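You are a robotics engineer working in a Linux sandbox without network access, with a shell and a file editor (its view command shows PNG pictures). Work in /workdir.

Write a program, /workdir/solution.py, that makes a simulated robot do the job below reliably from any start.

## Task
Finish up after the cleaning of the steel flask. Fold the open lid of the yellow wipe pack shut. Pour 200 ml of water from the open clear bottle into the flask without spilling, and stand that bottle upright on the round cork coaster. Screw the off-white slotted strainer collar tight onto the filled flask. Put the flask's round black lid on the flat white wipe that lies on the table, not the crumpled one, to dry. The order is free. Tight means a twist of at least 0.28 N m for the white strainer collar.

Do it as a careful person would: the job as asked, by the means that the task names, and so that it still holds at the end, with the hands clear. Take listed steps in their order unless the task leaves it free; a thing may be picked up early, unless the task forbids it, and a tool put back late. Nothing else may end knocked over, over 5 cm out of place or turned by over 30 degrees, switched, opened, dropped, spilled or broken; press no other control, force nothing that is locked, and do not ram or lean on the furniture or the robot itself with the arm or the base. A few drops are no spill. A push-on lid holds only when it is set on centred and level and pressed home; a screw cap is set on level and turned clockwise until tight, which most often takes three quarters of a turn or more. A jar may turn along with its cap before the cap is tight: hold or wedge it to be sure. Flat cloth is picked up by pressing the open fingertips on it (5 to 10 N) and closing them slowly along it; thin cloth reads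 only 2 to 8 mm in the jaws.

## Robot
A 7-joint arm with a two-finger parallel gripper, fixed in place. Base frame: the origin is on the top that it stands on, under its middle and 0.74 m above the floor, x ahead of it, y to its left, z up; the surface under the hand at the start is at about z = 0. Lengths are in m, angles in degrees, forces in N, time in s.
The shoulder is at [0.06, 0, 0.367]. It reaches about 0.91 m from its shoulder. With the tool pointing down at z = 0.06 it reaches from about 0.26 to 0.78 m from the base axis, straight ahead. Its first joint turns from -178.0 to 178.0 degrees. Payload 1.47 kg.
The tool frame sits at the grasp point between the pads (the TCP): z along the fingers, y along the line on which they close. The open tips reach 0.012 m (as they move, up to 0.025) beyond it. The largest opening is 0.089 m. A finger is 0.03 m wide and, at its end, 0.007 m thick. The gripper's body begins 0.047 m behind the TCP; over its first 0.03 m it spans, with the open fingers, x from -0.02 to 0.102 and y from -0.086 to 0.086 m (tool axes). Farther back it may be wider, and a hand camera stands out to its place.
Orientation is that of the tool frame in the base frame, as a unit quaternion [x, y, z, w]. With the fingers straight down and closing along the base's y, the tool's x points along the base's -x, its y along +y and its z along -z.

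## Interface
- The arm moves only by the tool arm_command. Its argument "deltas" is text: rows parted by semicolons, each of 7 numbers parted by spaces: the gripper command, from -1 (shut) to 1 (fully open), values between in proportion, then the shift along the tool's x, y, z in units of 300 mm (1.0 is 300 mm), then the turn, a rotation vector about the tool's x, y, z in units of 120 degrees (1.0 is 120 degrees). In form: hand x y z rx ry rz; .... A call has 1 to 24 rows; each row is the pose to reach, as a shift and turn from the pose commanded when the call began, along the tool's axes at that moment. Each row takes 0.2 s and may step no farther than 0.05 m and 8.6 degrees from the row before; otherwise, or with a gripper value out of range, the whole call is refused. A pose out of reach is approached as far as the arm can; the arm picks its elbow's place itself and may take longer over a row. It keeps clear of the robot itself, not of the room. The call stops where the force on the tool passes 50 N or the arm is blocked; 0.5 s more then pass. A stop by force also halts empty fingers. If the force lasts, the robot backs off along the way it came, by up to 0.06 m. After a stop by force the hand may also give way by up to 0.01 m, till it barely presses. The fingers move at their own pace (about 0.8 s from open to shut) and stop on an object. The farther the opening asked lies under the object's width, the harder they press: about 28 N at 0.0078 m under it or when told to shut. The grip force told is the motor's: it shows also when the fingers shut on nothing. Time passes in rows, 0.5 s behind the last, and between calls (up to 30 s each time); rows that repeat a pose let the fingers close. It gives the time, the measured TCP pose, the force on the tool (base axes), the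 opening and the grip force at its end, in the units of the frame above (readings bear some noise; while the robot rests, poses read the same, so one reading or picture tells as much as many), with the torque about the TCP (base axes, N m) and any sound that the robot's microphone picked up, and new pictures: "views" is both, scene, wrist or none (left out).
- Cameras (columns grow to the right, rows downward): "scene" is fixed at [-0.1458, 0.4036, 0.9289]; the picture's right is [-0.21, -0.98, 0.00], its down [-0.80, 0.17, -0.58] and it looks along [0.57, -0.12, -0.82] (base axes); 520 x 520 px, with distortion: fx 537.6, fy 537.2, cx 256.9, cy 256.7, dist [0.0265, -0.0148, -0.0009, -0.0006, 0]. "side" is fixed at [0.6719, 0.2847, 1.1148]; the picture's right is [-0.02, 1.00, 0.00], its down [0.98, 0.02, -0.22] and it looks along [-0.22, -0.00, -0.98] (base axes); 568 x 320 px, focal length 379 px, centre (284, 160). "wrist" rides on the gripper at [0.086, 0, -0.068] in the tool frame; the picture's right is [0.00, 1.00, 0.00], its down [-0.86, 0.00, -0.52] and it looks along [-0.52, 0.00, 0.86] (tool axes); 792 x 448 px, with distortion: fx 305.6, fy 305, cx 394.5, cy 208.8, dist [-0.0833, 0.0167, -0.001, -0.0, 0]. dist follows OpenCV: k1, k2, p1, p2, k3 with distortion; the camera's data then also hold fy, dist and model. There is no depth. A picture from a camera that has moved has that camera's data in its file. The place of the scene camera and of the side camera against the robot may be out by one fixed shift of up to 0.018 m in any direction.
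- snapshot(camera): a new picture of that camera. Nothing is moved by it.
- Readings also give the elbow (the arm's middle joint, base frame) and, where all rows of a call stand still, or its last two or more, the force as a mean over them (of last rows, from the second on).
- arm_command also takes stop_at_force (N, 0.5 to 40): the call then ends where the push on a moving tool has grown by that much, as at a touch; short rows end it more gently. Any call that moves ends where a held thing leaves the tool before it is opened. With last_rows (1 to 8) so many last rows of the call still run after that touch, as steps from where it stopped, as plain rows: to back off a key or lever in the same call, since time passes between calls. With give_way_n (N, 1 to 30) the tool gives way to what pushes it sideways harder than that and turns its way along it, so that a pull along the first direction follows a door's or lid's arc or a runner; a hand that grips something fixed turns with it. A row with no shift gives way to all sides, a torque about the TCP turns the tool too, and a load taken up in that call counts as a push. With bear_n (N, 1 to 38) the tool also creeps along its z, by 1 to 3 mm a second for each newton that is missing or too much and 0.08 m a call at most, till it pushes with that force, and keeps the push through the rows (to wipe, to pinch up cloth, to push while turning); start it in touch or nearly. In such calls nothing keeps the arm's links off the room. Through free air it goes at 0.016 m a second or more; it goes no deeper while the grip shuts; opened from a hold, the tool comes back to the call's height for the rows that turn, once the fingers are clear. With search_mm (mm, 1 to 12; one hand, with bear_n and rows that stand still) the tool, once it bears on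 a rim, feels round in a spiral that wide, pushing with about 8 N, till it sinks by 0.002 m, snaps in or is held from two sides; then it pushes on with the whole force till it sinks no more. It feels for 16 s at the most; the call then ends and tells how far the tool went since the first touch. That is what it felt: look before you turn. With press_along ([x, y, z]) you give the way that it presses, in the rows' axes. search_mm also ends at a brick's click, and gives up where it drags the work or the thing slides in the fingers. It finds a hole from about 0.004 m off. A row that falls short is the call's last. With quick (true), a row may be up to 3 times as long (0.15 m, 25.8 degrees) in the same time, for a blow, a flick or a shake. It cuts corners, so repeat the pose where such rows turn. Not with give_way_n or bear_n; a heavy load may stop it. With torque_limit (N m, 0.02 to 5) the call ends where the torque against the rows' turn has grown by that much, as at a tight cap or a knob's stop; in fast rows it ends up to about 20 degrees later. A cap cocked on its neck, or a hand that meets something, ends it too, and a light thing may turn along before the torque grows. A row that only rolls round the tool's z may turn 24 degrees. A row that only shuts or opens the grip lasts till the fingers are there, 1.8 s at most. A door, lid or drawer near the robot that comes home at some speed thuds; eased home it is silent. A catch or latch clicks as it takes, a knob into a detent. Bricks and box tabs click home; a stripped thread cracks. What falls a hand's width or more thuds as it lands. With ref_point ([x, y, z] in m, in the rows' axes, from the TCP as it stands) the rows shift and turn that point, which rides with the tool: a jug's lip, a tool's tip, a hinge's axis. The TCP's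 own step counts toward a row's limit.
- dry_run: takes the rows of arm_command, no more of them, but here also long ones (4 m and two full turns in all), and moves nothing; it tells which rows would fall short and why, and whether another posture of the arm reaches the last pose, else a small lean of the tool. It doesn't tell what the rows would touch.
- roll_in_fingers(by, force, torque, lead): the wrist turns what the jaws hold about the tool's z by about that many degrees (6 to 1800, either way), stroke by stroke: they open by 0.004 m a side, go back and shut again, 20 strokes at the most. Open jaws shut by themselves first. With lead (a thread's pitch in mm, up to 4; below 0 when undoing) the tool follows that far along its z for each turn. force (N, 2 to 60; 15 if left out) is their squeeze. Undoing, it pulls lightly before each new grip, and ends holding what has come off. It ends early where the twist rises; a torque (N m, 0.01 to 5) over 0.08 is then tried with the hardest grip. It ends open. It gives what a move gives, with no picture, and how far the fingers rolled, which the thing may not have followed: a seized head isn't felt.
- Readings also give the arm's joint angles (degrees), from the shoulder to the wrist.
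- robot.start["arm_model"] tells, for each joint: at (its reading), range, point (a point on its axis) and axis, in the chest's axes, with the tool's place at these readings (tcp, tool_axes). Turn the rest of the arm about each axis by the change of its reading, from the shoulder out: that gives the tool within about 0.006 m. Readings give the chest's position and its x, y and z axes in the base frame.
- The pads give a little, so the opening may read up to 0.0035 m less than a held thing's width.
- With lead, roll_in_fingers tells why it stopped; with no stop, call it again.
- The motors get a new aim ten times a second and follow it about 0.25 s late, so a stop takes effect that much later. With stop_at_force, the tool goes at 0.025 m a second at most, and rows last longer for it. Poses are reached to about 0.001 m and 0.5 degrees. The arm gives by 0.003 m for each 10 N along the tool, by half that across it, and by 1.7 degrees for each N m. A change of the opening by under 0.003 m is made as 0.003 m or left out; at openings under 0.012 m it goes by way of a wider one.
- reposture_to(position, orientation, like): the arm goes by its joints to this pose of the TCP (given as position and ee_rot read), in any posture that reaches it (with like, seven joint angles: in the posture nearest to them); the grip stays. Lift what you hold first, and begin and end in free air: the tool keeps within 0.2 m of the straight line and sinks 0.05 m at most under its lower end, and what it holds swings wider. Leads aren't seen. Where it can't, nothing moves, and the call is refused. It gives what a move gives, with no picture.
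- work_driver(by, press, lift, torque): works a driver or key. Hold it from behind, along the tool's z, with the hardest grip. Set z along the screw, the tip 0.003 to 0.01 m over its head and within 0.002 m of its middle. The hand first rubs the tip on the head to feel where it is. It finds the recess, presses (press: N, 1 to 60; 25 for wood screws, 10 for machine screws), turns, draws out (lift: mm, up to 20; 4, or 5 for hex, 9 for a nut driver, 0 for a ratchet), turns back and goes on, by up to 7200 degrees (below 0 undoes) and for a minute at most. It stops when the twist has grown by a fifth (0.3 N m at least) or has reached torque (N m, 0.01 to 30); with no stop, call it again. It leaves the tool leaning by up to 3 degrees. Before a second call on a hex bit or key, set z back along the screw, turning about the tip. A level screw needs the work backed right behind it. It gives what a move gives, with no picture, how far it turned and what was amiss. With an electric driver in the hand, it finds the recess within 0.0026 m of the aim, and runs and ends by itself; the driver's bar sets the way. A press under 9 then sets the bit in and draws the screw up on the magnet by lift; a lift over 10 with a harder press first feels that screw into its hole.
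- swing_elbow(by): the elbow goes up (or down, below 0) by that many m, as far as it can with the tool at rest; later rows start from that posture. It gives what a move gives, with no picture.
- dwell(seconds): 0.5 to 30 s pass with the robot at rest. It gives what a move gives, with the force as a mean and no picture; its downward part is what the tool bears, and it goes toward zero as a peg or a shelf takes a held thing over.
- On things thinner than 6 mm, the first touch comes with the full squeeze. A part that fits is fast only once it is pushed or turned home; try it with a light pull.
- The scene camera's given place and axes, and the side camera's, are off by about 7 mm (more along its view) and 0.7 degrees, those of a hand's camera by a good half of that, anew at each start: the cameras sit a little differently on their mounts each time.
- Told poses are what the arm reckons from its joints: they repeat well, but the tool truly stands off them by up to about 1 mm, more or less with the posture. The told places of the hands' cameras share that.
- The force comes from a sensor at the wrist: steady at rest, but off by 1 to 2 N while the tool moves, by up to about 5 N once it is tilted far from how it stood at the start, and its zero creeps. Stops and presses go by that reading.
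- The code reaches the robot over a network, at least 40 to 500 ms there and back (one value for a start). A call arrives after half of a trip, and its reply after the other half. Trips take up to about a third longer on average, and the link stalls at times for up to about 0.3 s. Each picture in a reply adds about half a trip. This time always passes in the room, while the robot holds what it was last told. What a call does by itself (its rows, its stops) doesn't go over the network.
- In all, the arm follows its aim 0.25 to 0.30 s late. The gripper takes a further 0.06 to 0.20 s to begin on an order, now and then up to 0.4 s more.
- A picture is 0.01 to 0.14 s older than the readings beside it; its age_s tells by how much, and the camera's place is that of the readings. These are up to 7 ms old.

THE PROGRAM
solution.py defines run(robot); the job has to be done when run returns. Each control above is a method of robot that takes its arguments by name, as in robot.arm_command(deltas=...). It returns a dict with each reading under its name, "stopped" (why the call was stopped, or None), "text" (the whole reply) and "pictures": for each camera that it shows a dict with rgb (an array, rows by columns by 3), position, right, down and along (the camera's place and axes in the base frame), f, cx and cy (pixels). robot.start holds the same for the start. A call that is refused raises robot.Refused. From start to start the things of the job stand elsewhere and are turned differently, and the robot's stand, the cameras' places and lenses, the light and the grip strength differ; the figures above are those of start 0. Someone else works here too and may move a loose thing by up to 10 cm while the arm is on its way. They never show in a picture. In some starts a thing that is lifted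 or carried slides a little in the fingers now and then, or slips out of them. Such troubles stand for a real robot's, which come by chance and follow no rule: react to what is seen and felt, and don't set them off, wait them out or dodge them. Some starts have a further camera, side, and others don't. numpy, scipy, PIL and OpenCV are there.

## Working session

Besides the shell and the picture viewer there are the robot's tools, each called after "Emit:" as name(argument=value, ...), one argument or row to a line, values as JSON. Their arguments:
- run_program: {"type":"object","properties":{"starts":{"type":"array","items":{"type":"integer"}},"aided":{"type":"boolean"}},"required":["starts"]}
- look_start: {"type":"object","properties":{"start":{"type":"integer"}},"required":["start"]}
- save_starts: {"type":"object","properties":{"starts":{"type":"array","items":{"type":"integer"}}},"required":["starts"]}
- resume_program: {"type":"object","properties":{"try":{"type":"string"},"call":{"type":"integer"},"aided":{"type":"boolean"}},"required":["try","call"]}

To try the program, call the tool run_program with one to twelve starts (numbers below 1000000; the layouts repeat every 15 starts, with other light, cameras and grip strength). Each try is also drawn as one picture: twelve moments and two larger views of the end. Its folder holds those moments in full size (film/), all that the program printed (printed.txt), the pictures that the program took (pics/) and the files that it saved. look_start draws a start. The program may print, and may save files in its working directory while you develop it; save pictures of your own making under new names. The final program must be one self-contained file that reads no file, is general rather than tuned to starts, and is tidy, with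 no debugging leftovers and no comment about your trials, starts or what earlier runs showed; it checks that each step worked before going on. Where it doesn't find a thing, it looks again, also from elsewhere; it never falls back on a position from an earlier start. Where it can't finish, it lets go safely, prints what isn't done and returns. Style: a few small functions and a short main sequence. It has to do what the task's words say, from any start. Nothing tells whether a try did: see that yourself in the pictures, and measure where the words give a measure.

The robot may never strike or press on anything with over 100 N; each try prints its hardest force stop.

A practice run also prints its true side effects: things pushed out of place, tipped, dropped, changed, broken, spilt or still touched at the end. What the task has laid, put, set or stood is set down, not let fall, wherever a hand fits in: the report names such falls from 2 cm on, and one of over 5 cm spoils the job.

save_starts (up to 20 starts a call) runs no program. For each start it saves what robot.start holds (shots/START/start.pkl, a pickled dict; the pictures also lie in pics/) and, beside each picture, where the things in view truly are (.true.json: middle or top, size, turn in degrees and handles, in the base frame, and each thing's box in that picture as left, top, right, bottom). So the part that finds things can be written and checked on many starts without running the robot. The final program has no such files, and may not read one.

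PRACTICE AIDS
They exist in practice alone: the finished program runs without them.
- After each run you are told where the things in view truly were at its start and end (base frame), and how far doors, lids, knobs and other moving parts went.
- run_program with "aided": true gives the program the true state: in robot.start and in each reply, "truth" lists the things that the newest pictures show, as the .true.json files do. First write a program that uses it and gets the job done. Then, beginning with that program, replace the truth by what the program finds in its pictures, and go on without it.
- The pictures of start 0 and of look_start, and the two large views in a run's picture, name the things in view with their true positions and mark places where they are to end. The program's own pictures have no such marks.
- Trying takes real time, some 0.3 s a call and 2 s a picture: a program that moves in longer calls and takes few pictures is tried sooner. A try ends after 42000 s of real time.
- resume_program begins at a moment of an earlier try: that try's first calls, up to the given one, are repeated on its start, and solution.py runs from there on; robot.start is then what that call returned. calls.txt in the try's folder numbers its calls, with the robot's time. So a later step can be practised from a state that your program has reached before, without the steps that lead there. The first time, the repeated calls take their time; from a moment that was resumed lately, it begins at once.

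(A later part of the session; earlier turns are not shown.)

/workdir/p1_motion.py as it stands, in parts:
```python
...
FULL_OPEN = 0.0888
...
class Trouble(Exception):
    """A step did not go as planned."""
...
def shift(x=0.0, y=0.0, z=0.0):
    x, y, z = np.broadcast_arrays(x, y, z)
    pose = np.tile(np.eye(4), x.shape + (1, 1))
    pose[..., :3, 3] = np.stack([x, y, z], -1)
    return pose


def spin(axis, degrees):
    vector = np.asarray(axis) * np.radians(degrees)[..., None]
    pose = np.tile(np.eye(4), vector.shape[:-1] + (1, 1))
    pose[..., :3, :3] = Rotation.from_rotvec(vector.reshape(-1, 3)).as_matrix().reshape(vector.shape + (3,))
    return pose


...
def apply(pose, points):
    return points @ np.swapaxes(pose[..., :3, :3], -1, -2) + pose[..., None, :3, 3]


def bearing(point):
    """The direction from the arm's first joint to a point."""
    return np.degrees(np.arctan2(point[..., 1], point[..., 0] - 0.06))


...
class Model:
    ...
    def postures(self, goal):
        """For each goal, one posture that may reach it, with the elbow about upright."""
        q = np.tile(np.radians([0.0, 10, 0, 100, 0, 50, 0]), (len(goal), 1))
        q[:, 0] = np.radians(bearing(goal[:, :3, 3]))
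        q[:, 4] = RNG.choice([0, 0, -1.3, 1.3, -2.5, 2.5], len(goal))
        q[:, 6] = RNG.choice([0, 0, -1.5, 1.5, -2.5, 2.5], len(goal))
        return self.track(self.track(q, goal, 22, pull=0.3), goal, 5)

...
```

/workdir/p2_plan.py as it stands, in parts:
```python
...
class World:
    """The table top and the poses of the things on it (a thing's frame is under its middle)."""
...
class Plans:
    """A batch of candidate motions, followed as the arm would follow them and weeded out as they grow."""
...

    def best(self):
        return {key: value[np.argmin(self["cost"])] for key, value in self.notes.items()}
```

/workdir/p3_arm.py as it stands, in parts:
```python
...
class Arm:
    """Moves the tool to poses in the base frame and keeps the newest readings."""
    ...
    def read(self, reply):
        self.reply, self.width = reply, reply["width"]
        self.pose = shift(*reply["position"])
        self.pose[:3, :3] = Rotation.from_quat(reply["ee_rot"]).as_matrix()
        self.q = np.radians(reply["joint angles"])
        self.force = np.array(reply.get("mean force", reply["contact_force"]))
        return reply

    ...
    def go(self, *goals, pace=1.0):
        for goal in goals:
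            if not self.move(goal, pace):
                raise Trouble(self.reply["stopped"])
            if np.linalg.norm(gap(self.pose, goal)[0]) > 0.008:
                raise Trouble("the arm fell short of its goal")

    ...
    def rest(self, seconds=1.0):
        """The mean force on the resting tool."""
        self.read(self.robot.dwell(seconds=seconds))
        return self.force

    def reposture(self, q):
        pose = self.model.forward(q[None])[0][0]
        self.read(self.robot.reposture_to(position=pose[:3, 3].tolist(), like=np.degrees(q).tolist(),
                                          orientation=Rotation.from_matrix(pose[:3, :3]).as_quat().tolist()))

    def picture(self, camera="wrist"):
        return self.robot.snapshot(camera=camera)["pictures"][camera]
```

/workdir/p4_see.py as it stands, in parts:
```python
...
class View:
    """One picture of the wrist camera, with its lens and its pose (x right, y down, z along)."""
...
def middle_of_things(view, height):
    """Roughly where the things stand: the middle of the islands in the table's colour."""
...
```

```bash
cd /workdir && cat > p6_survey.py <<'E'
from p4_see import *
from p5_pour import *
# ---------------------------------------------------------------- looking round

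EYE = shift(0.086, 0, -0.068) @ spin(Y, -31.14) @ spin(Z, 90.0)


def looking(eyes, target, outward):
    """Tool poses that put the camera at eyes, aimed at target, with outward at the top of the picture."""
    along = target - eyes
    along /= np.linalg.norm(along, axis=1, keepdims=True)
    right = np.cross(along, outward)
    right /= np.linalg.norm(right, axis=1, keepdims=True)
    pose = shift(*eyes.T)
    pose[:, :3, :3] = np.stack([right, np.cross(along, right), along], -1)
    return pose @ np.linalg.inv(EYE)


def look_round(arm, world, middle):
    """Pictures of the things from four sides."""
    frame, pictures = shift(*middle[:2], world.top) @ spin(Z, bearing(middle)), []
    for ahead, aside in ((-0.25, 0.0), (-0.08, 0.2), (0.02, 0.0), (-0.08, -0.2)):
        nearer = np.linspace(0, 0.25, 120)
        eyes = apply(frame, np.stack([ahead - nearer, aside + 0 * nearer, 0.5 + 0 * nearer], 1))
        goal = looking(eyes, frame[:3, 3] + 0.08 * Z, frame[:3, 0])
        if pictures:
            plans = Plans(arm.model, world, np.tile(arm.q, (len(goal), 1)), nearer=nearer).go("look", goal, FULL_OPEN)
        else:
            plans = Plans(arm.model, world, arm.model.postures(goal), nearer=nearer).go("look", goal, FULL_OPEN)
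        plans["cost"] += 10 * plans["nearer"]
        plan = plans.best()
        if not pictures:
            arm.reposture(plan["q"])
        arm.go(plan["look"])
        arm.rest(0.5)
        pictures.append(arm.picture())
    return pictures
E
python3 - <<'E'
from p6_survey import *
print(EYE.round(4))
E
cat > solution.py <<'E'
import sys,os; sys.path.insert(0,'/workdir')
from devtools import *
from p6_survey import *
def which(robot):
    for s in range(15):
        if np.allclose(pickle.load(open(f'/workdir/shots/{s}/start.pkl','rb'))['position'],robot.start['position'],atol=.002): return s
def run(robot):
    a=Arm(robot); W=World(); W.top=a.pose[2,3]-.42
    def clip(m): return m*np.clip(np.hypot(*m[:2]),.48,.62)/np.hypot(*m[:2])
    m=clip(middle_of_things(View(robot.start['pictures']['scene']),W.top))
    P=look_round(a,W,m); W.top=0.27 if W.top>.2 else 0
    m=clip(np.mean([middle_of_things(View(p),W.top) for p in P],0)); print(m[:2].round(2))
    P+=look_round(a,W,m)
    pickle.dump(P,open('survey.pkl','wb'))
E
```

```text
[[ 0.     -0.8559 -0.5171  0.086 ]
 [ 1.      0.      0.      0.    ]
 [ 0.     -0.5171  0.8559 -0.068 ]
 [ 0.      0.      0.      1.    ]]
```

Emit:
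run_program(
  starts=[20,21,22,23],
)

```text
start 20: the program crashed; ended at 9 s after 4 calls; force stops 0; side effects: none; picture: runs/020_start20/film.png
truly, at the start (base frame, m): wipe pack lid middle [0.571, 0.49, 0.075], turned to 115.0 degrees (shut 0.0, open 150.0); water bottle middle [0.572, 0.136, 0.09], turned 40.0 degrees; steel flask middle [0.581, 0.252, 0.107], turned -127.0 degrees; coaster middle [0.044, 0.287, 0.003], turned 39.0 degrees; black flask lid middle [0.686, 0.304, 0.013], turned 135.0 degrees; folded wipe middle [0.769, 0.155, 0.001], its own corners [[0.769, 0.065, 0.0], [0.677, 0.202, 0.0], [0.734, 0.228, 0.0], [0.77, 0.072, 0.001]], 63% lying open; blue bottle cap middle [0.428, 0.123, 0.159], turned 135.0 degrees; frosted bottle middle [0.428, 0.123, 0.082], turned 135.0 degrees
truly, at the end (base frame, m): wipe pack lid middle [0.571, 0.49, 0.075], turned to 115.0 degrees (shut 0.0, open 150.0); water bottle middle [0.572, 0.136, 0.09], turned 40.0 degrees; steel flask middle [0.581, 0.252, 0.107], turned -127.0 degrees; coaster middle [0.044, 0.287, 0.003], turned 39.0 degrees; black flask lid middle [0.686, 0.304, 0.013], turned 135.0 degrees; folded wipe middle [0.769, 0.155, 0.001], its own corners [[0.769, 0.065, 0.0], [0.677, 0.202, 0.0], [0.734, 0.228, 0.0], [0.77, 0.072, 0.001]], 63% lying open; blue bottle cap middle [0.428, 0.123, 0.159], turned 135.0 degrees; frosted bottle middle [0.428, 0.123, 0.082], turned 135.0 degrees
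truly, parts that move: wipe pack lid turns from 0 (shut) to 150 (open) degrees: 115 at the start, 115 to 115 on the way, 115 at the end
Traceback (most recent call last):
  File "solution.py", line 11, in run
    P=look_round(a,W,m); W.top=0.27 if W.top>.2 else 0
  File "/workdir/p6_survey.py", line 27, in look_round
    plans = Plans(arm.model, world, np.tile(arm.q, (len(goal), 1)), nearer=nearer).go("look", goal, FULL_OPEN)
  File "/workdir/p2_plan.py", line 116, in go
    self.keep((free > 0.005) & (np.linalg.norm(move, axis=1) < 0.001) & (np.linalg.norm(turn, axis=1) < 0.5))
    ~~~~~~~~~^^^^^^^^^^^^^^^^^^^^^^^^^^^^^^^^^^^^^^^^^^^^^^^^^^^^^^^^^^^^^^^^^^^^^^^^^^^^^^^^^^^^^^^^^^^^^^^^
  File "/workdir/p2_plan.py", line 90, in keep
    raise Trouble("found no clear way")
p1_motion.Trouble: found no clear way

start 21: the program crashed; ended at 1 s after 1 calls; force stops 0; side effects: none; picture: runs/020_start21/film.png
truly, at the start (base frame, m): wipe pack lid middle [0.693, 0.1, 0.345], turned to 115.0 degrees (shut 0.0, open 150.0); water bottle middle [0.434, 0.431, 0.36], turned 163.0 degrees; steel flask middle [0.512, 0.288, 0.377], turned 106.0 degrees; coaster middle [0.737, 0.481, 0.273], turned 69.0 degrees; black flask lid middle [0.489, 0.182, 0.283], turned -105.0 degrees; folded wipe middle [0.316, 0.196, 0.271], its own corners [[0.252, 0.261, 0.27], [0.414, 0.228, 0.27], [0.392, 0.17, 0.27], [0.256, 0.255, 0.271]], 63% lying open; battery cover middle [0.236, 0.413, 0.303], turned 15.0 degrees; flat remote channel up key middle [0.199, 0.381, 0.284], slid to -0.0 (shut 0.0, open 0.001); flat remote channel down key middle [0.187, 0.379, 0.284], slid to -0.0 (shut 0.0, open 0.001)
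truly, at the end (base frame, m): wipe pack lid middle [0.693, 0.1, 0.345], turned to 115.0 degrees (shut 0.0, open 150.0); water bottle middle [0.434, 0.431, 0.36], turned 163.0 degrees; steel flask middle [0.512, 0.288, 0.377], turned 106.0 degrees; coaster middle [0.737, 0.481, 0.273], turned 69.0 degrees; black flask lid middle [0.489, 0.182, 0.283], turned -105.0 degrees; folded wipe middle [0.316, 0.196, 0.271], its own corners [[0.252, 0.261, 0.27], [0.414, 0.228, 0.27], [0.392, 0.17, 0.27], [0.256, 0.255, 0.271]], 63% lying open; battery cover middle [0.236, 0.413, 0.303], turned 15.0 degrees; flat remote channel up key middle [0.199, 0.381, 0.284], slid to -0.0 (shut 0.0, open 0.001); flat remote channel down key middle [0.187, 0.379, 0.284], slid to -0.0 (shut 0.0, open 0.001)
truly, parts that move: wipe pack lid turns from 0 (shut) to 150 (open) degrees: 115 at the start, 115 to 115 on the way, 115 at the end; flat remote channel up key slides from 0 (shut) to 1 (open) mm: -0 at the start, -0 to -0 on the way, -0 at the end; flat remote channel down key slides from 0 (shut) to 1 (open) mm: -0 at the start, -0 to -0 on the way, -0 at the end
Traceback (most recent call last):
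  File "solution.py", line 11, in run
    P=look_round(a,W,m); W.top=0.27 if W.top>.2 else 0
  File "/workdir/p6_survey.py", line 33, in look_round
    arm.reposture(plan["q"])
    ~~~~~~~~~~~~~^^^^^^^^^^^
  File "/workdir/p3_arm.py", line 57, in reposture
    self.read(self.robot.reposture_to(position=pose[:3, 3].tolist(), like=np.degrees(q).tolist(),
              ~~~~~~~~~~~~~~~~~~~~~~~^^^^^^^^^^^^^^^^^^^^^^^^^^^^^^^^^^^^^^^^^^^^^^^^^^^^^^^^^^^^
Refused: it found no way there; nothing moved

start 22: the program crashed; ended at 0 s after 1 calls; force stops 0; side effects: none; picture: runs/020_start22/film.png
truly, at the start (base frame, m): wipe pack lid middle [0.631, -0.348, 0.345], turned to 115.0 degrees (shut 0.0, open 150.0); water bottle middle [0.582, 0.011, 0.36], turned -45.0 degrees; steel flask middle [0.647, -0.05, 0.377], turned 35.0 degrees; coaster middle [0.903, -0.077, 0.273], turned -84.0 degrees; black flask lid middle [0.506, -0.14, 0.283], turned -131.0 degrees; folded wipe middle [0.433, -0.014, 0.271], its own corners [[0.433, 0.077, 0.27], [0.525, -0.06, 0.27], [0.468, -0.086, 0.27], [0.432, 0.07, 0.271]], 63% lying open
truly, at the end (base frame, m): wipe pack lid middle [0.631, -0.348, 0.345], turned to 115.0 degrees (shut 0.0, open 150.0); water bottle middle [0.582, 0.011, 0.36], turned -45.0 degrees; steel flask middle [0.647, -0.05, 0.377], turned 35.0 degrees; coaster middle [0.903, -0.077, 0.273], turned -84.0 degrees; black flask lid middle [0.506, -0.14, 0.283], turned -131.0 degrees; folded wipe middle [0.433, -0.014, 0.271], its own corners [[0.433, 0.077, 0.27], [0.525, -0.06, 0.27], [0.468, -0.086, 0.27], [0.432, 0.07, 0.271]], 63% lying open
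truly, parts that move: wipe pack lid turns from 0 (shut) to 150 (open) degrees: 115 at the start, 115 to 115 on the way, 115 at the end
Traceback (most recent call last):
  File "solution.py", line 11, in run
    P=look_round(a,W,m); W.top=0.27 if W.top>.2 else 0
  File "/workdir/p6_survey.py", line 33, in look_round
    arm.reposture(plan["q"])
    ~~~~~~~~~~~~~^^^^^^^^^^^
  File "/workdir/p3_arm.py", line 57, in reposture
    self.read(self.robot.reposture_to(position=pose[:3, 3].tolist(), like=np.degrees(q).tolist(),
              ~~~~~~~~~~~~~~~~~~~~~~~^^^^^^^^^^^^^^^^^^^^^^^^^^^^^^^^^^^^^^^^^^^^^^^^^^^^^^^^^^^^
Refused: it found no way there; nothing moved

start 23: the program crashed; ended at 0 s after 1 calls; force stops 0; side effects: none; picture: runs/020_start23/film.png
truly, at the start (base frame, m): wipe pack lid middle [0.693, 0.1, 0.345], turned to 115.0 degrees (shut 0.0, open 150.0); water bottle middle [0.435, 0.315, 0.36], turned -179.0 degrees; steel flask middle [0.665, 0.411, 0.377], turned 172.0 degrees; coaster middle [0.808, 0.434, 0.273], turned 77.0 degrees; black flask lid middle [0.506, 0.155, 0.283], turned 94.0 degrees; folded wipe middle [0.316, 0.196, 0.271], its own corners [[0.252, 0.261, 0.27], [0.414, 0.228, 0.27], [0.392, 0.17, 0.27], [0.256, 0.255, 0.271]], 63% lying open; used toothpick middle [0.398, 0.097, 0.271], turned -24.0 degrees
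truly, at the end (base frame, m): wipe pack lid middle [0.693, 0.1, 0.345], turned to 115.0 degrees (shut 0.0, open 150.0); water bottle middle [0.435, 0.315, 0.36], turned -179.0 degrees; steel flask middle [0.665, 0.411, 0.377], turned 172.0 degrees; coaster middle [0.808, 0.434, 0.273], turned 77.0 degrees; black flask lid middle [0.506, 0.155, 0.283], turned 94.0 degrees; folded wipe middle [0.316, 0.196, 0.271], its own corners [[0.252, 0.261, 0.27], [0.414, 0.228, 0.27], [0.392, 0.17, 0.27], [0.256, 0.255, 0.271]], 63% lying open; used toothpick middle [0.398, 0.097, 0.271], turned -24.0 degrees
truly, parts that move: wipe pack lid turns from 0 (shut) to 150 (open) degrees: 115 at the start, 115 to 115 on the way, 115 at the end
Traceback (most recent call last):
  File "solution.py", line 11, in run
    P=look_round(a,W,m); W.top=0.27 if W.top>.2 else 0
  File "/workdir/p6_survey.py", line 33, in look_round
    arm.reposture(plan["q"])
    ~~~~~~~~~~~~~^^^^^^^^^^^
  File "/workdir/p3_arm.py", line 57, in reposture
    self.read(self.robot.reposture_to(position=pose[:3, 3].tolist(), like=np.degrees(q).tolist(),
              ~~~~~~~~~~~~~~~~~~~~~~~^^^^^^^^^^^^^^^^^^^^^^^^^^^^^^^^^^^^^^^^^^^^^^^^^^^^^^^^^^^^
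Refused: it found no way there; nothing moved
```

```bash
cd /workdir
python3 - <<'E'
s=open('p2_plan.py').read()
s=s.replace('''    def best(self):
        return {key: value[np.argmin(self["cost"])] for key, value in self.notes.items()}''','''    def best(self, rank=0):
        return {key: value[np.argsort(self["cost"])[rank]] for key, value in self.notes.items()}''')
open('p2_plan.py','w').write(s)
s=open('p3_arm.py').read()
s=s.replace('''    def picture(self''','''    def jump(self, plans):
        """Take up the first posture of the cheapest plan that the arm finds a way to."""
        for rank in np.unique(np.geomspace(1, len(plans), 15).astype(int)) - 1:
            plan = plans.best(rank)
            try:
                self.reposture(plan["first_q"])
                return plan
            except self.robot.Refused:
                print('refused',np.degrees(self.q).round(),np.degrees(plan["first_q"]).round())
                continue
        raise Trouble("found no way into a working posture")

    def picture(self''')
open('p3_arm.py','w').write(s)
s=open('p6_survey.py').read()
i=s.index("    for ahead, aside in")
s=s[:i]+'''    for ahead, aside in ((-0.18, 0.0), (-0.06, 0.2), (0.05, 0.0), (-0.06, -0.2)):
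        nearer = np.linspace(0, 0.25, 150)
        eyes = apply(frame, np.stack([ahead - nearer, aside + 0 * nearer, 0.5 + 0 * nearer], 1))
        goal = looking(eyes, frame[:3, 3] + 0.08 * Z, frame[:3, 0])
        plans = Plans(arm.model, world, arm.model.postures(goal), nearer=nearer).go("look", goal, FULL_OPEN)
        plans["cost"] += 10 * plans["nearer"] + 0.2 * np.abs(plans["q"][:, [2, 4, 6]]).sum(1)
        arm.go(arm.jump(plans)["look"])
        arm.rest(0.5)
        pictures.append(arm.picture())
    return pictures
'''
open('p6_survey.py','w').write(s)
E
sed -i 's/,.48,.62)/,.52,.62)/' solution.py
```

```text
(no output)
```

Emit:
run_program(
  starts=[21],
)

```text
start 21: the program ran to its end; ended at 57 s after 33 calls; force stops 0; side effects: none; picture: runs/021_start21/film.png
truly, at the start (base frame, m): wipe pack lid middle [0.693, 0.1, 0.345], turned to 115.0 degrees (shut 0.0, open 150.0); water bottle middle [0.434, 0.431, 0.36], turned 163.0 degrees; steel flask middle [0.512, 0.288, 0.377], turned 106.0 degrees; coaster middle [0.737, 0.481, 0.273], turned 69.0 degrees; black flask lid middle [0.489, 0.182, 0.283], turned -105.0 degrees; folded wipe middle [0.316, 0.196, 0.271], its own corners [[0.252, 0.261, 0.27], [0.414, 0.228, 0.27], [0.392, 0.17, 0.27], [0.256, 0.255, 0.271]], 63% lying open; battery cover middle [0.236, 0.413, 0.303], turned 15.0 degrees; flat remote channel up key middle [0.199, 0.381, 0.284], slid to -0.0 (shut 0.0, open 0.001); flat remote channel down key middle [0.187, 0.379, 0.284], slid to -0.0 (shut 0.0, open 0.001)
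truly, at the end (base frame, m): wipe pack lid middle [0.693, 0.1, 0.345], turned to 115.0 degrees (shut 0.0, open 150.0); water bottle middle [0.434, 0.431, 0.36], turned 163.0 degrees; steel flask middle [0.512, 0.288, 0.377], turned 106.0 degrees; coaster middle [0.737, 0.481, 0.273], turned 69.0 degrees; black flask lid middle [0.489, 0.182, 0.283], turned -105.0 degrees; folded wipe middle [0.316, 0.196, 0.271], its own corners [[0.252, 0.261, 0.27], [0.414, 0.228, 0.27], [0.392, 0.17, 0.27], [0.256, 0.255, 0.271]], 63% lying open; fresh wipe middle [0.652, 0.084, 0.294], its own corners [[0.599, 0.138, 0.293], [0.651, 0.008, 0.293], [0.686, 0.022, 0.294], [0.634, 0.152, 0.294]], 42% lying open; wet wipe pack middle [0.655, 0.085, 0.296], turned -68.0 degrees; crumpled wipe middle [0.452, 0.041, 0.278], its own corners [[0.386, 0.018, 0.275], [0.471, -0.01, 0.28], [0.53, 0.063, 0.279], [0.369, 0.056, 0.273]], 51% lying open; used toothpick middle [0.398, 0.097, 0.271], turned -24.0 degrees
truly, parts that move: wipe pack lid turns from 0 (shut) to 150 (open) degrees: 115 at the start, 115 to 115 on the way, 115 at the end; flat remote channel up key slides from 0 (shut) to 1 (open) mm: -0 at the start, -0 to -0 on the way, -0 at the end; flat remote channel down key slides from 0 (shut) to 1 (open) mm: -0 at the start, -0 to -0 on the way, -0 at the end; flat remote power key slides from 0 (shut) to 1 (open) mm: -0 at the start, -0 to -0 on the way, -0 at the end; flat remote number three key slides from 0 (shut) to 1 (open) mm: -0 at the start, -0 to -0 on the way, -0 at the end; flat remote number six key slides from 0 (shut) to 1 (open) mm: -0 at the start, -0 to -0 on the way, -0 at the end; flat remote number nine key slides from 0 (shut) to 1 (open) mm: -0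 at the start, -0 to -0 on the way, -0 at the end
refused [  40.  -13.    6.   64.    2.  129. -134.] [ 18. -47.   2. 126.   4.  46.  -3.]
[0.57 0.25]
```

```bash
cd /workdir && ls && wc -l p*.py devtools.py solution.py && cat p1_motion.py
```

```text
__pycache__
base.py
devtools.py
fitik.py
handview.py
kin.py
liq.py
lv.py
lv_data.py
mont.py
ortho.py
p1_motion.py
p2_plan.py
p3_arm.py
p4_see.py
p5_pour.py
p6_survey.py
pics
plate.py
plot.py
runs
shots
showlog.py
solution.py
spheres.py
start0
t_plan.py
truth.py
v
  138 p1_motion.py
  123 p2_plan.py
   73 p3_arm.py
  119 p4_see.py
   66 p5_pour.py
   31 p6_survey.py
   12 plate.py
   18 plot.py
   32 devtools.py
   14 solution.py
  626 total
import cv2
import numpy as np
from scipy.spatial.transform import Rotation

X, Y, Z = np.eye(3)
FULL_OPEN = 0.0888
RNG = np.random.default_rng(1)


class Trouble(Exception):
    """A step did not go as planned."""


# ---------------------------------------------------------------- poses (4 x 4, in batches)

def shift(x=0.0, y=0.0, z=0.0):
    x, y, z = np.broadcast_arrays(x, y, z)
    pose = np.tile(np.eye(4), x.shape + (1, 1))
    pose[..., :3, 3] = np.stack([x, y, z], -1)
    return pose


def spin(axis, degrees):
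    vector = np.asarray(axis) * np.radians(degrees)[..., None]
    pose = np.tile(np.eye(4), vector.shape[:-1] + (1, 1))
    pose[..., :3, :3] = Rotation.from_rotvec(vector.reshape(-1, 3)).as_matrix().reshape(vector.shape + (3,))
    return pose


def aim(heading, pitch, roll=0.0):
    """The fingers point along heading, pitch degrees below level; roll 0 has the camera on top."""
    return spin(Z, heading) @ spin(Y, 90.0 + pitch) @ spin(Z, 180.0 + roll)


def gap(a, b):
    """Shift and rotation vector (degrees) from pose a to pose b, in the base's axes."""
    turn = b[..., :3, :3] @ np.swapaxes(a[..., :3, :3], -1, -2)
    return b[..., :3, 3] - a[..., :3, 3], Rotation.from_matrix(turn).as_rotvec(degrees=True)


def between(a, b, share):
    move, turn = gap(a, b)
    pose = spin(turn, share) @ a
    pose[..., :3, 3] = a[..., :3, 3] + move * share
    return pose


def steps_between(a, b, length, angle):
    move, turn = gap(a, b)
    longest = max(np.linalg.norm(move, axis=-1).max() / length, np.linalg.norm(turn, axis=-1).max() / angle)
    return max(1, int(np.ceil(longest)))


def apply(pose, points):
    return points @ np.swapaxes(pose[..., :3, :3], -1, -2) + pose[..., None, :3, 3]


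def bearing(point):
    """The direction from the arm's first joint to a point."""
    return np.degrees(np.arctan2(point[..., 1], point[..., 0] - 0.06))


# ---------------------------------------------------------------- the arm's model

def hand_balls(width):
    """Balls (x, y, z, radius; tool frame) that cover the hand; the first twelve are the fingers."""
    tip = finger_tip(width)
    fingers = [(x, width / 2 + 0.0035, tip - back, 0.0065) for x in (-0.009, 0.009) for back in (0.0065, 0.02)]
    fingers += [(0, width / 2 + 0.008, tip - 0.04, 0.016), (0, width / 2 + 0.022, -0.06, 0.021)]
    sides = [(0, 0.032, -0.07, 0.027), (0, 0.024, -0.11, 0.04), (0, 0.05, -0.147, 0.017)]
    middle = [(0, 0, -0.07, 0.026), (0.086, 0, -0.072, 0.024), (0.055, 0, -0.095, 0.015),
              (-0.034, 0, -0.085, 0.034), (0, 0, -0.15, 0.046), (0, 0, -0.19, 0.047), (0, 0, -0.24, 0.052)]
    mirror = np.array([1, -1, 1, 1])
    return np.vstack([fingers, fingers * mirror, sides, sides * mirror, middle])


def finger_tip(width):
    """How far the fingertips reach beyond the TCP at this opening."""
    return 0.025 - 0.013 * (width / FULL_OPEN) ** 2


class Model:
    """Kinematics of the arm, for many postures at once."""

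    def __init__(self, start):
        model, chest = start["arm_model"], np.array(start["chest position"])
        self.at = np.radians(model["at"])
        self.limits = np.radians(np.clip(model["range"], [[-168]] * 3 + [[8], [-168], [-85], [-168]],
                                         [[168], [112], [168], [168], [168], [140], [168]]))
        self.points = np.array(model["point"]) + chest
        self.axes = np.array(model["axis"]) / np.linalg.norm(model["axis"], axis=1, keepdims=True)
        self.tool = shift(*(np.array(model["tcp"]) + chest))
        self.tool[:3, :3] = Rotation.from_matrix(np.transpose(model["tool_axes"])).as_matrix()

    def forward(self, q):
        """The tool's pose, and a point on each joint's axis and that axis."""
        pose, points, axes = np.tile(np.eye(4), (len(q), 1, 1)), [], []
        for point, axis, angle in zip(self.points, self.axes, np.degrees(q - self.at).T):
            points.append(pose[:, :3, :3] @ point + pose[:, :3, 3])
            axes.append(pose[:, :3, :3] @ axis)
            pose = pose @ (shift(*point) @ spin(axis, angle) @ shift(*-point))
        return pose @ self.tool, np.stack(points, 1), np.stack(axes, 1)

    def track(self, q, goal, rounds=2, pull=0.0):
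        """Least joint motion toward goal, as the arm does it; pull draws the elbow upright."""
        for _ in range(rounds):
            pose, points, axes = self.forward(q)
            move, turn = gap(pose, goal)
            jac = np.concatenate([np.cross(axes, pose[:, None, :3, 3] - points), 0.3 * axes], 2)
            wish = -pull * q * np.eye(7)[2]
            error = np.hstack([move, 0.3 * np.radians(turn)]) - np.einsum("nji,nj->ni", jac, wish)
            effort = np.linalg.solve(np.swapaxes(jac, 1, 2) @ jac + 1e-4 * np.eye(6), error[..., None])
            step = (jac @ effort)[..., 0] + wish
            step /= np.maximum(1.0, np.abs(step).max(1, keepdims=True) / 0.4)
            q = np.clip(q + step, *self.limits.T)
        return q

    def postures(self, goal):
        """For each goal, one posture that may reach it, with the elbow about upright."""
        q = np.tile(np.radians([0.0, 10, 0, 100, 0, 50, 0]), (len(goal), 1))
        q[:, 0] = np.radians(bearing(goal[:, :3, 3]))
        q[:, 4] = RNG.choice([0, 0, -1.3, 1.3, -2.5, 2.5], len(goal))
        q[:, 6] = RNG.choice([0, 0, -1.5, 1.5, -2.5, 2.5], len(goal))
        return self.track(self.track(q, goal, 22, pull=0.3), goal, 5)

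    def balls(self, q, width):
        """The tool's pose, and centres and radii of balls that cover the hand and the arm."""
        pose, points, axes = self.forward(q)
        hand = hand_balls(width)
        wrist, elbow, shoulder = points[:, 5], points[:, 3], points[:, 1]
        links = [(wrist + side * axes[:, 5], 0.052) for side in (-0.025, 0.025)]
        links += [(wrist - back * axes[:, 4], 0.055) for back in (0.06, 0.12, 0.18, 0.24, 0.3)]
        links += [(wrist - back * axes[:, 4] - 0.05 * axes[:, 5], 0.042) for back in (0.0, 0.06, 0.12)]
        links += [(wrist - 0.28 * axes[:, 4] - 0.07 * axes[:, 3], 0.05)]
        links += [(elbow + side * axes[:, 3], 0.065) for side in (0.0, -0.06)]
        links += [(shoulder + 0.17 * axes[:, 2], 0.07)]
        centres = np.concatenate([apply(pose, hand[:, :3]), np.stack([c for c, _ in links], 1)], 1)
        return pose, centres, np.append(hand[:, 3], [radius for _, radius in links])
```

```bash
cd /workdir && cat p2_plan.py p3_arm.py
```

```text
from p1_motion import *
# ---------------------------------------------------------------- what stands where

# Round things as stacks of (radius, top) cylinders.
SHAPES = {
    "flask": [(0.033, 0.198), (0.027, 0.213)],
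    "bottle": [(0.035, 0.14), (0.029, 0.153), (0.02, 0.179)],
    "capped bottle": [(0.031, 0.145), (0.02, 0.167)],
    "collar": [(0.032, 0.037)],
    "lid": [(0.037, 0.025)],
    "cup": [(0.038, 0.052)],
}
PACK_HEIGHT, HINGE_BACK, HINGE_HEIGHT, FLAP_LENGTH = 0.051, 0.028, 0.049, 0.061
CLUTTER_HEIGHT = 0.035
# The robot's own mast, base plate and column as (x, y, radius, top).
STAND = [(-0.095, 0.165, 0.05, 2.0)] + [(x, y, 0.085, 0.1) for x in (-0.07, 0.07) for y in (-0.065, 0.04, 0.15)]
COLUMN = (0.06, 0.0, 0.085, 0.45)
CELL, MAP_ORIGIN, MAP_SIZE = 0.004, np.array([-0.5, -1.0]), (450, 500)


class World:
    """The table top and the poses of the things on it (a thing's frame is under its middle)."""

    def __init__(self):
        self.top, self.at, self.flap_open = 0.0, {}, True
        self.to_clutter = self.to_edge = np.ones(MAP_SIZE)

    def posts(self, skip):
        posts = [(*self.at[name][:2, 3], radius, self.at[name][2, 3] + top)
                 for name, shape in SHAPES.items() if name in self.at and name not in skip for radius, top in shape]
        if "pack" in self.at and "pack" not in skip:
            parts = [(x, y, 0.04, PACK_HEIGHT) for x in (-0.028, 0.028) for y in (-0.078, -0.026, 0.026, 0.078)]
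            parts += [(-0.044, y, 0.02, 0.11) for y in (-0.03, 0.0, 0.03) if self.flap_open]
            posts += [(*(self.at["pack"] @ (x, y, 0, 1))[:2], radius, self.top + top) for x, y, radius, top in parts]
        return np.array(posts + STAND + [COLUMN])

    def lookup(self, grid, points):
        cell = np.clip(((points[..., :2] - MAP_ORIGIN) / CELL).astype(int), 0, np.array(MAP_SIZE) - 1)
        return grid[cell[..., 0], cell[..., 1]]

    def distances(self, points, skip):
        """From each point to each standing thing; the last is the robot's column."""
        posts = self.posts(skip)
        side = np.hypot(points[..., :1] - posts[:, 0], points[..., 1:2] - posts[:, 1]) - posts[:, 2]
        return np.hypot(np.maximum(side, 0), np.maximum(points[..., 2:] - posts[:, 3], 0))

    def room(self, centres, radii, skip):
        """The least free space round the arm's balls."""
        each = self.distances(centres, skip)
        each[:, -3:, -1] = 1.0
        height = centres[..., 2] - self.top
        low = np.hypot(self.lookup(self.to_clutter, centres), np.maximum(height - CLUTTER_HEIGHT, 0))
        height[:, :12] += 0.012
        free = np.minimum.reduce([each.min(-1), low, height, self.lookup(self.to_edge, centres)]) - radii
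        return free.min(1)

    def room_for_load(self, points, skip):
        low = np.hypot(self.lookup(self.to_clutter, points), np.maximum(points[..., 2] - self.top - CLUTTER_HEIGHT, 0))
        return np.minimum(self.distances(points, skip).min((1, 2)), low.min(1) + 0.01)


def skin(name):
    """Points on the surface of a round thing, in its own frame."""
    rings, foot = [], 0.0
    for radius, top in SHAPES[name]:
        rings += [(radius, z) for z in np.linspace(foot, top, int((top - foot) / 0.04) + 2)]
        foot = top
    return np.array([(r * np.cos(a), r * np.sin(a), z) for r, z in rings for a in np.arange(10) * np.pi / 5])


class Plans:
    """A batch of candidate motions, followed as the arm would follow them and weeded out as they grow."""

    def __init__(self, model, world, q, **notes):
        self.model, self.world = model, world
        self.notes = dict(q=q, first_q=q, pose=model.forward(q)[0], cost=np.zeros(len(q)), **notes)

    def __len__(self):
        return len(self["q"])

    def __getitem__(self, key):
        return self.notes[key]

    def __setitem__(self, key, value):
        self.notes[key] = value

    def keep(self, chosen):
        self.notes = {key: value[chosen] for key, value in self.notes.items()}
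        if not len(self):
            raise Trouble("found no clear way")
        return self

    def branch(self, total):
        """Go on with many copies of the cheaper plans."""
        return self.keep(np.resize(np.argsort(self["cost"])[:total // 6], total))

    def draw(self, low, high):
        return RNG.uniform(low, high, len(self))

    def go(self, label, goal, width, skip=None, load=None, onto=None):
        """Add a straight move. The hand may come near skip; the load, held as self["hold"], near onto."""
        self["from"], self[label] = self["pose"], np.broadcast_to(goal, self["pose"].shape)
        self["tightest"] = np.ones(len(self))
        steps = steps_between(self["from"], self[label], 0.03, 7.0)
        for step in range(1, steps + 1):
            wanted = between(self["from"], self[label], step / steps)
            q = self.model.track(self["q"], wanted)
            pose, centres, radii = self.model.balls(q, width)
            free = self.world.room(centres, radii, (skip, load))
            if load:
                free = np.minimum(free, self.world.room_for_load(apply(pose @ self["hold"], skin(load)), (load, onto)))
            move, turn = gap(pose, wanted)
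            stride = np.linalg.norm(q - self["q"], axis=1)
            self["cost"] = self["cost"] + 0.1 * stride + 0.5 * stride ** 2
            self["q"], self["tightest"] = q, np.minimum(self["tightest"], free)
            self.keep((free > 0.005) & (np.linalg.norm(move, axis=1) < 0.001) & (np.linalg.norm(turn, axis=1) < 0.5))
        near_limit = np.minimum(self["q"] - self.model.limits[:, 0], self.model.limits[:, 1] - self["q"]).min(1)
        self["cost"] = self["cost"] + 2.0 * np.maximum(0, 1 - self["tightest"] / 0.035) ** 2 + np.maximum(0, 0.25 - near_limit)
        self["pose"] = self[label]
        return self

    def best(self, rank=0):
        return {key: value[np.argsort(self["cost"])[rank]] for key, value in self.notes.items()}
from p2_plan import *
# ---------------------------------------------------------------- driving the robot

class Arm:
    """Moves the tool to poses in the base frame and keeps the newest readings."""

    def __init__(self, robot):
        self.robot, self.model = robot, Model(robot.start)
        self.opening = robot.start["width"]
        self.read(robot.start)

    def read(self, reply):
        self.reply, self.width = reply, reply["width"]
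        self.pose = shift(*reply["position"])
        self.pose[:3, :3] = Rotation.from_quat(reply["ee_rot"]).as_matrix()
        self.q = np.radians(reply["joint angles"])
        self.force = np.array(reply.get("mean force", reply["contact_force"]))
        return reply

    def send(self, poses, **options):
        hand, rows = np.clip(2 * self.opening / FULL_OPEN - 1, -1, 1), []
        for pose in poses:
            move, turn = gap(np.eye(4), np.linalg.inv(self.pose) @ pose)
            rows.append(" ".join(f"{value:.6f}" for value in (hand, *move / 0.3, *turn / 120)))
        return self.read(self.robot.arm_command(deltas="; ".join(rows), **options))

    def move(self, goal, pace=1.0, **options):
        """Go straight to goal, easing in and out; tells whether nothing stopped the move."""
        start = self.pose
        rows = steps_between(start, goal, 0.028 * pace, 4.8 * pace) + 1
        calls = -(-rows // 23)
        ease = (1 - np.cos(np.linspace(0, np.pi, -(-rows // calls) + 1)[1:])) / 2
        for call in range(calls):
            if self.send([between(start, goal, (call + share) / calls) for share in ease], **options)["stopped"]:
                return False
        return True

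    def go(self, *goals, pace=1.0):
        for goal in goals:
            if not self.move(goal, pace):
                raise Trouble(self.reply["stopped"])
            if np.linalg.norm(gap(self.pose, goal)[0]) > 0.008:
                raise Trouble("the arm fell short of its goal")

    def grip(self, opening):
        self.opening = opening
        self.send([self.pose] * 3)
        return self.width

    def rest(self, seconds=1.0):
        """The mean force on the resting tool."""
        self.read(self.robot.dwell(seconds=seconds))
        return self.force

    def reposture(self, q):
        pose = self.model.forward(q[None])[0][0]
        self.read(self.robot.reposture_to(position=pose[:3, 3].tolist(), like=np.degrees(q).tolist(),
                                          orientation=Rotation.from_matrix(pose[:3, :3]).as_quat().tolist()))

    def jump(self, plans):
        """Take up the first posture of the cheapest plan that the arm finds a way to."""
        for rank in np.unique(np.geomspace(1, len(plans), 15).astype(int)) - 1:
            plan = plans.best(rank)
            try:
                self.reposture(plan["first_q"])
                return plan
            except self.robot.Refused:
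                print('refused',np.degrees(self.q).round(),np.degrees(plan["first_q"]).round())
                continue
        raise Trouble("found no way into a working posture")

    def picture(self, camera="wrist"):
        return self.robot.snapshot(camera=camera)["pictures"][camera]
```

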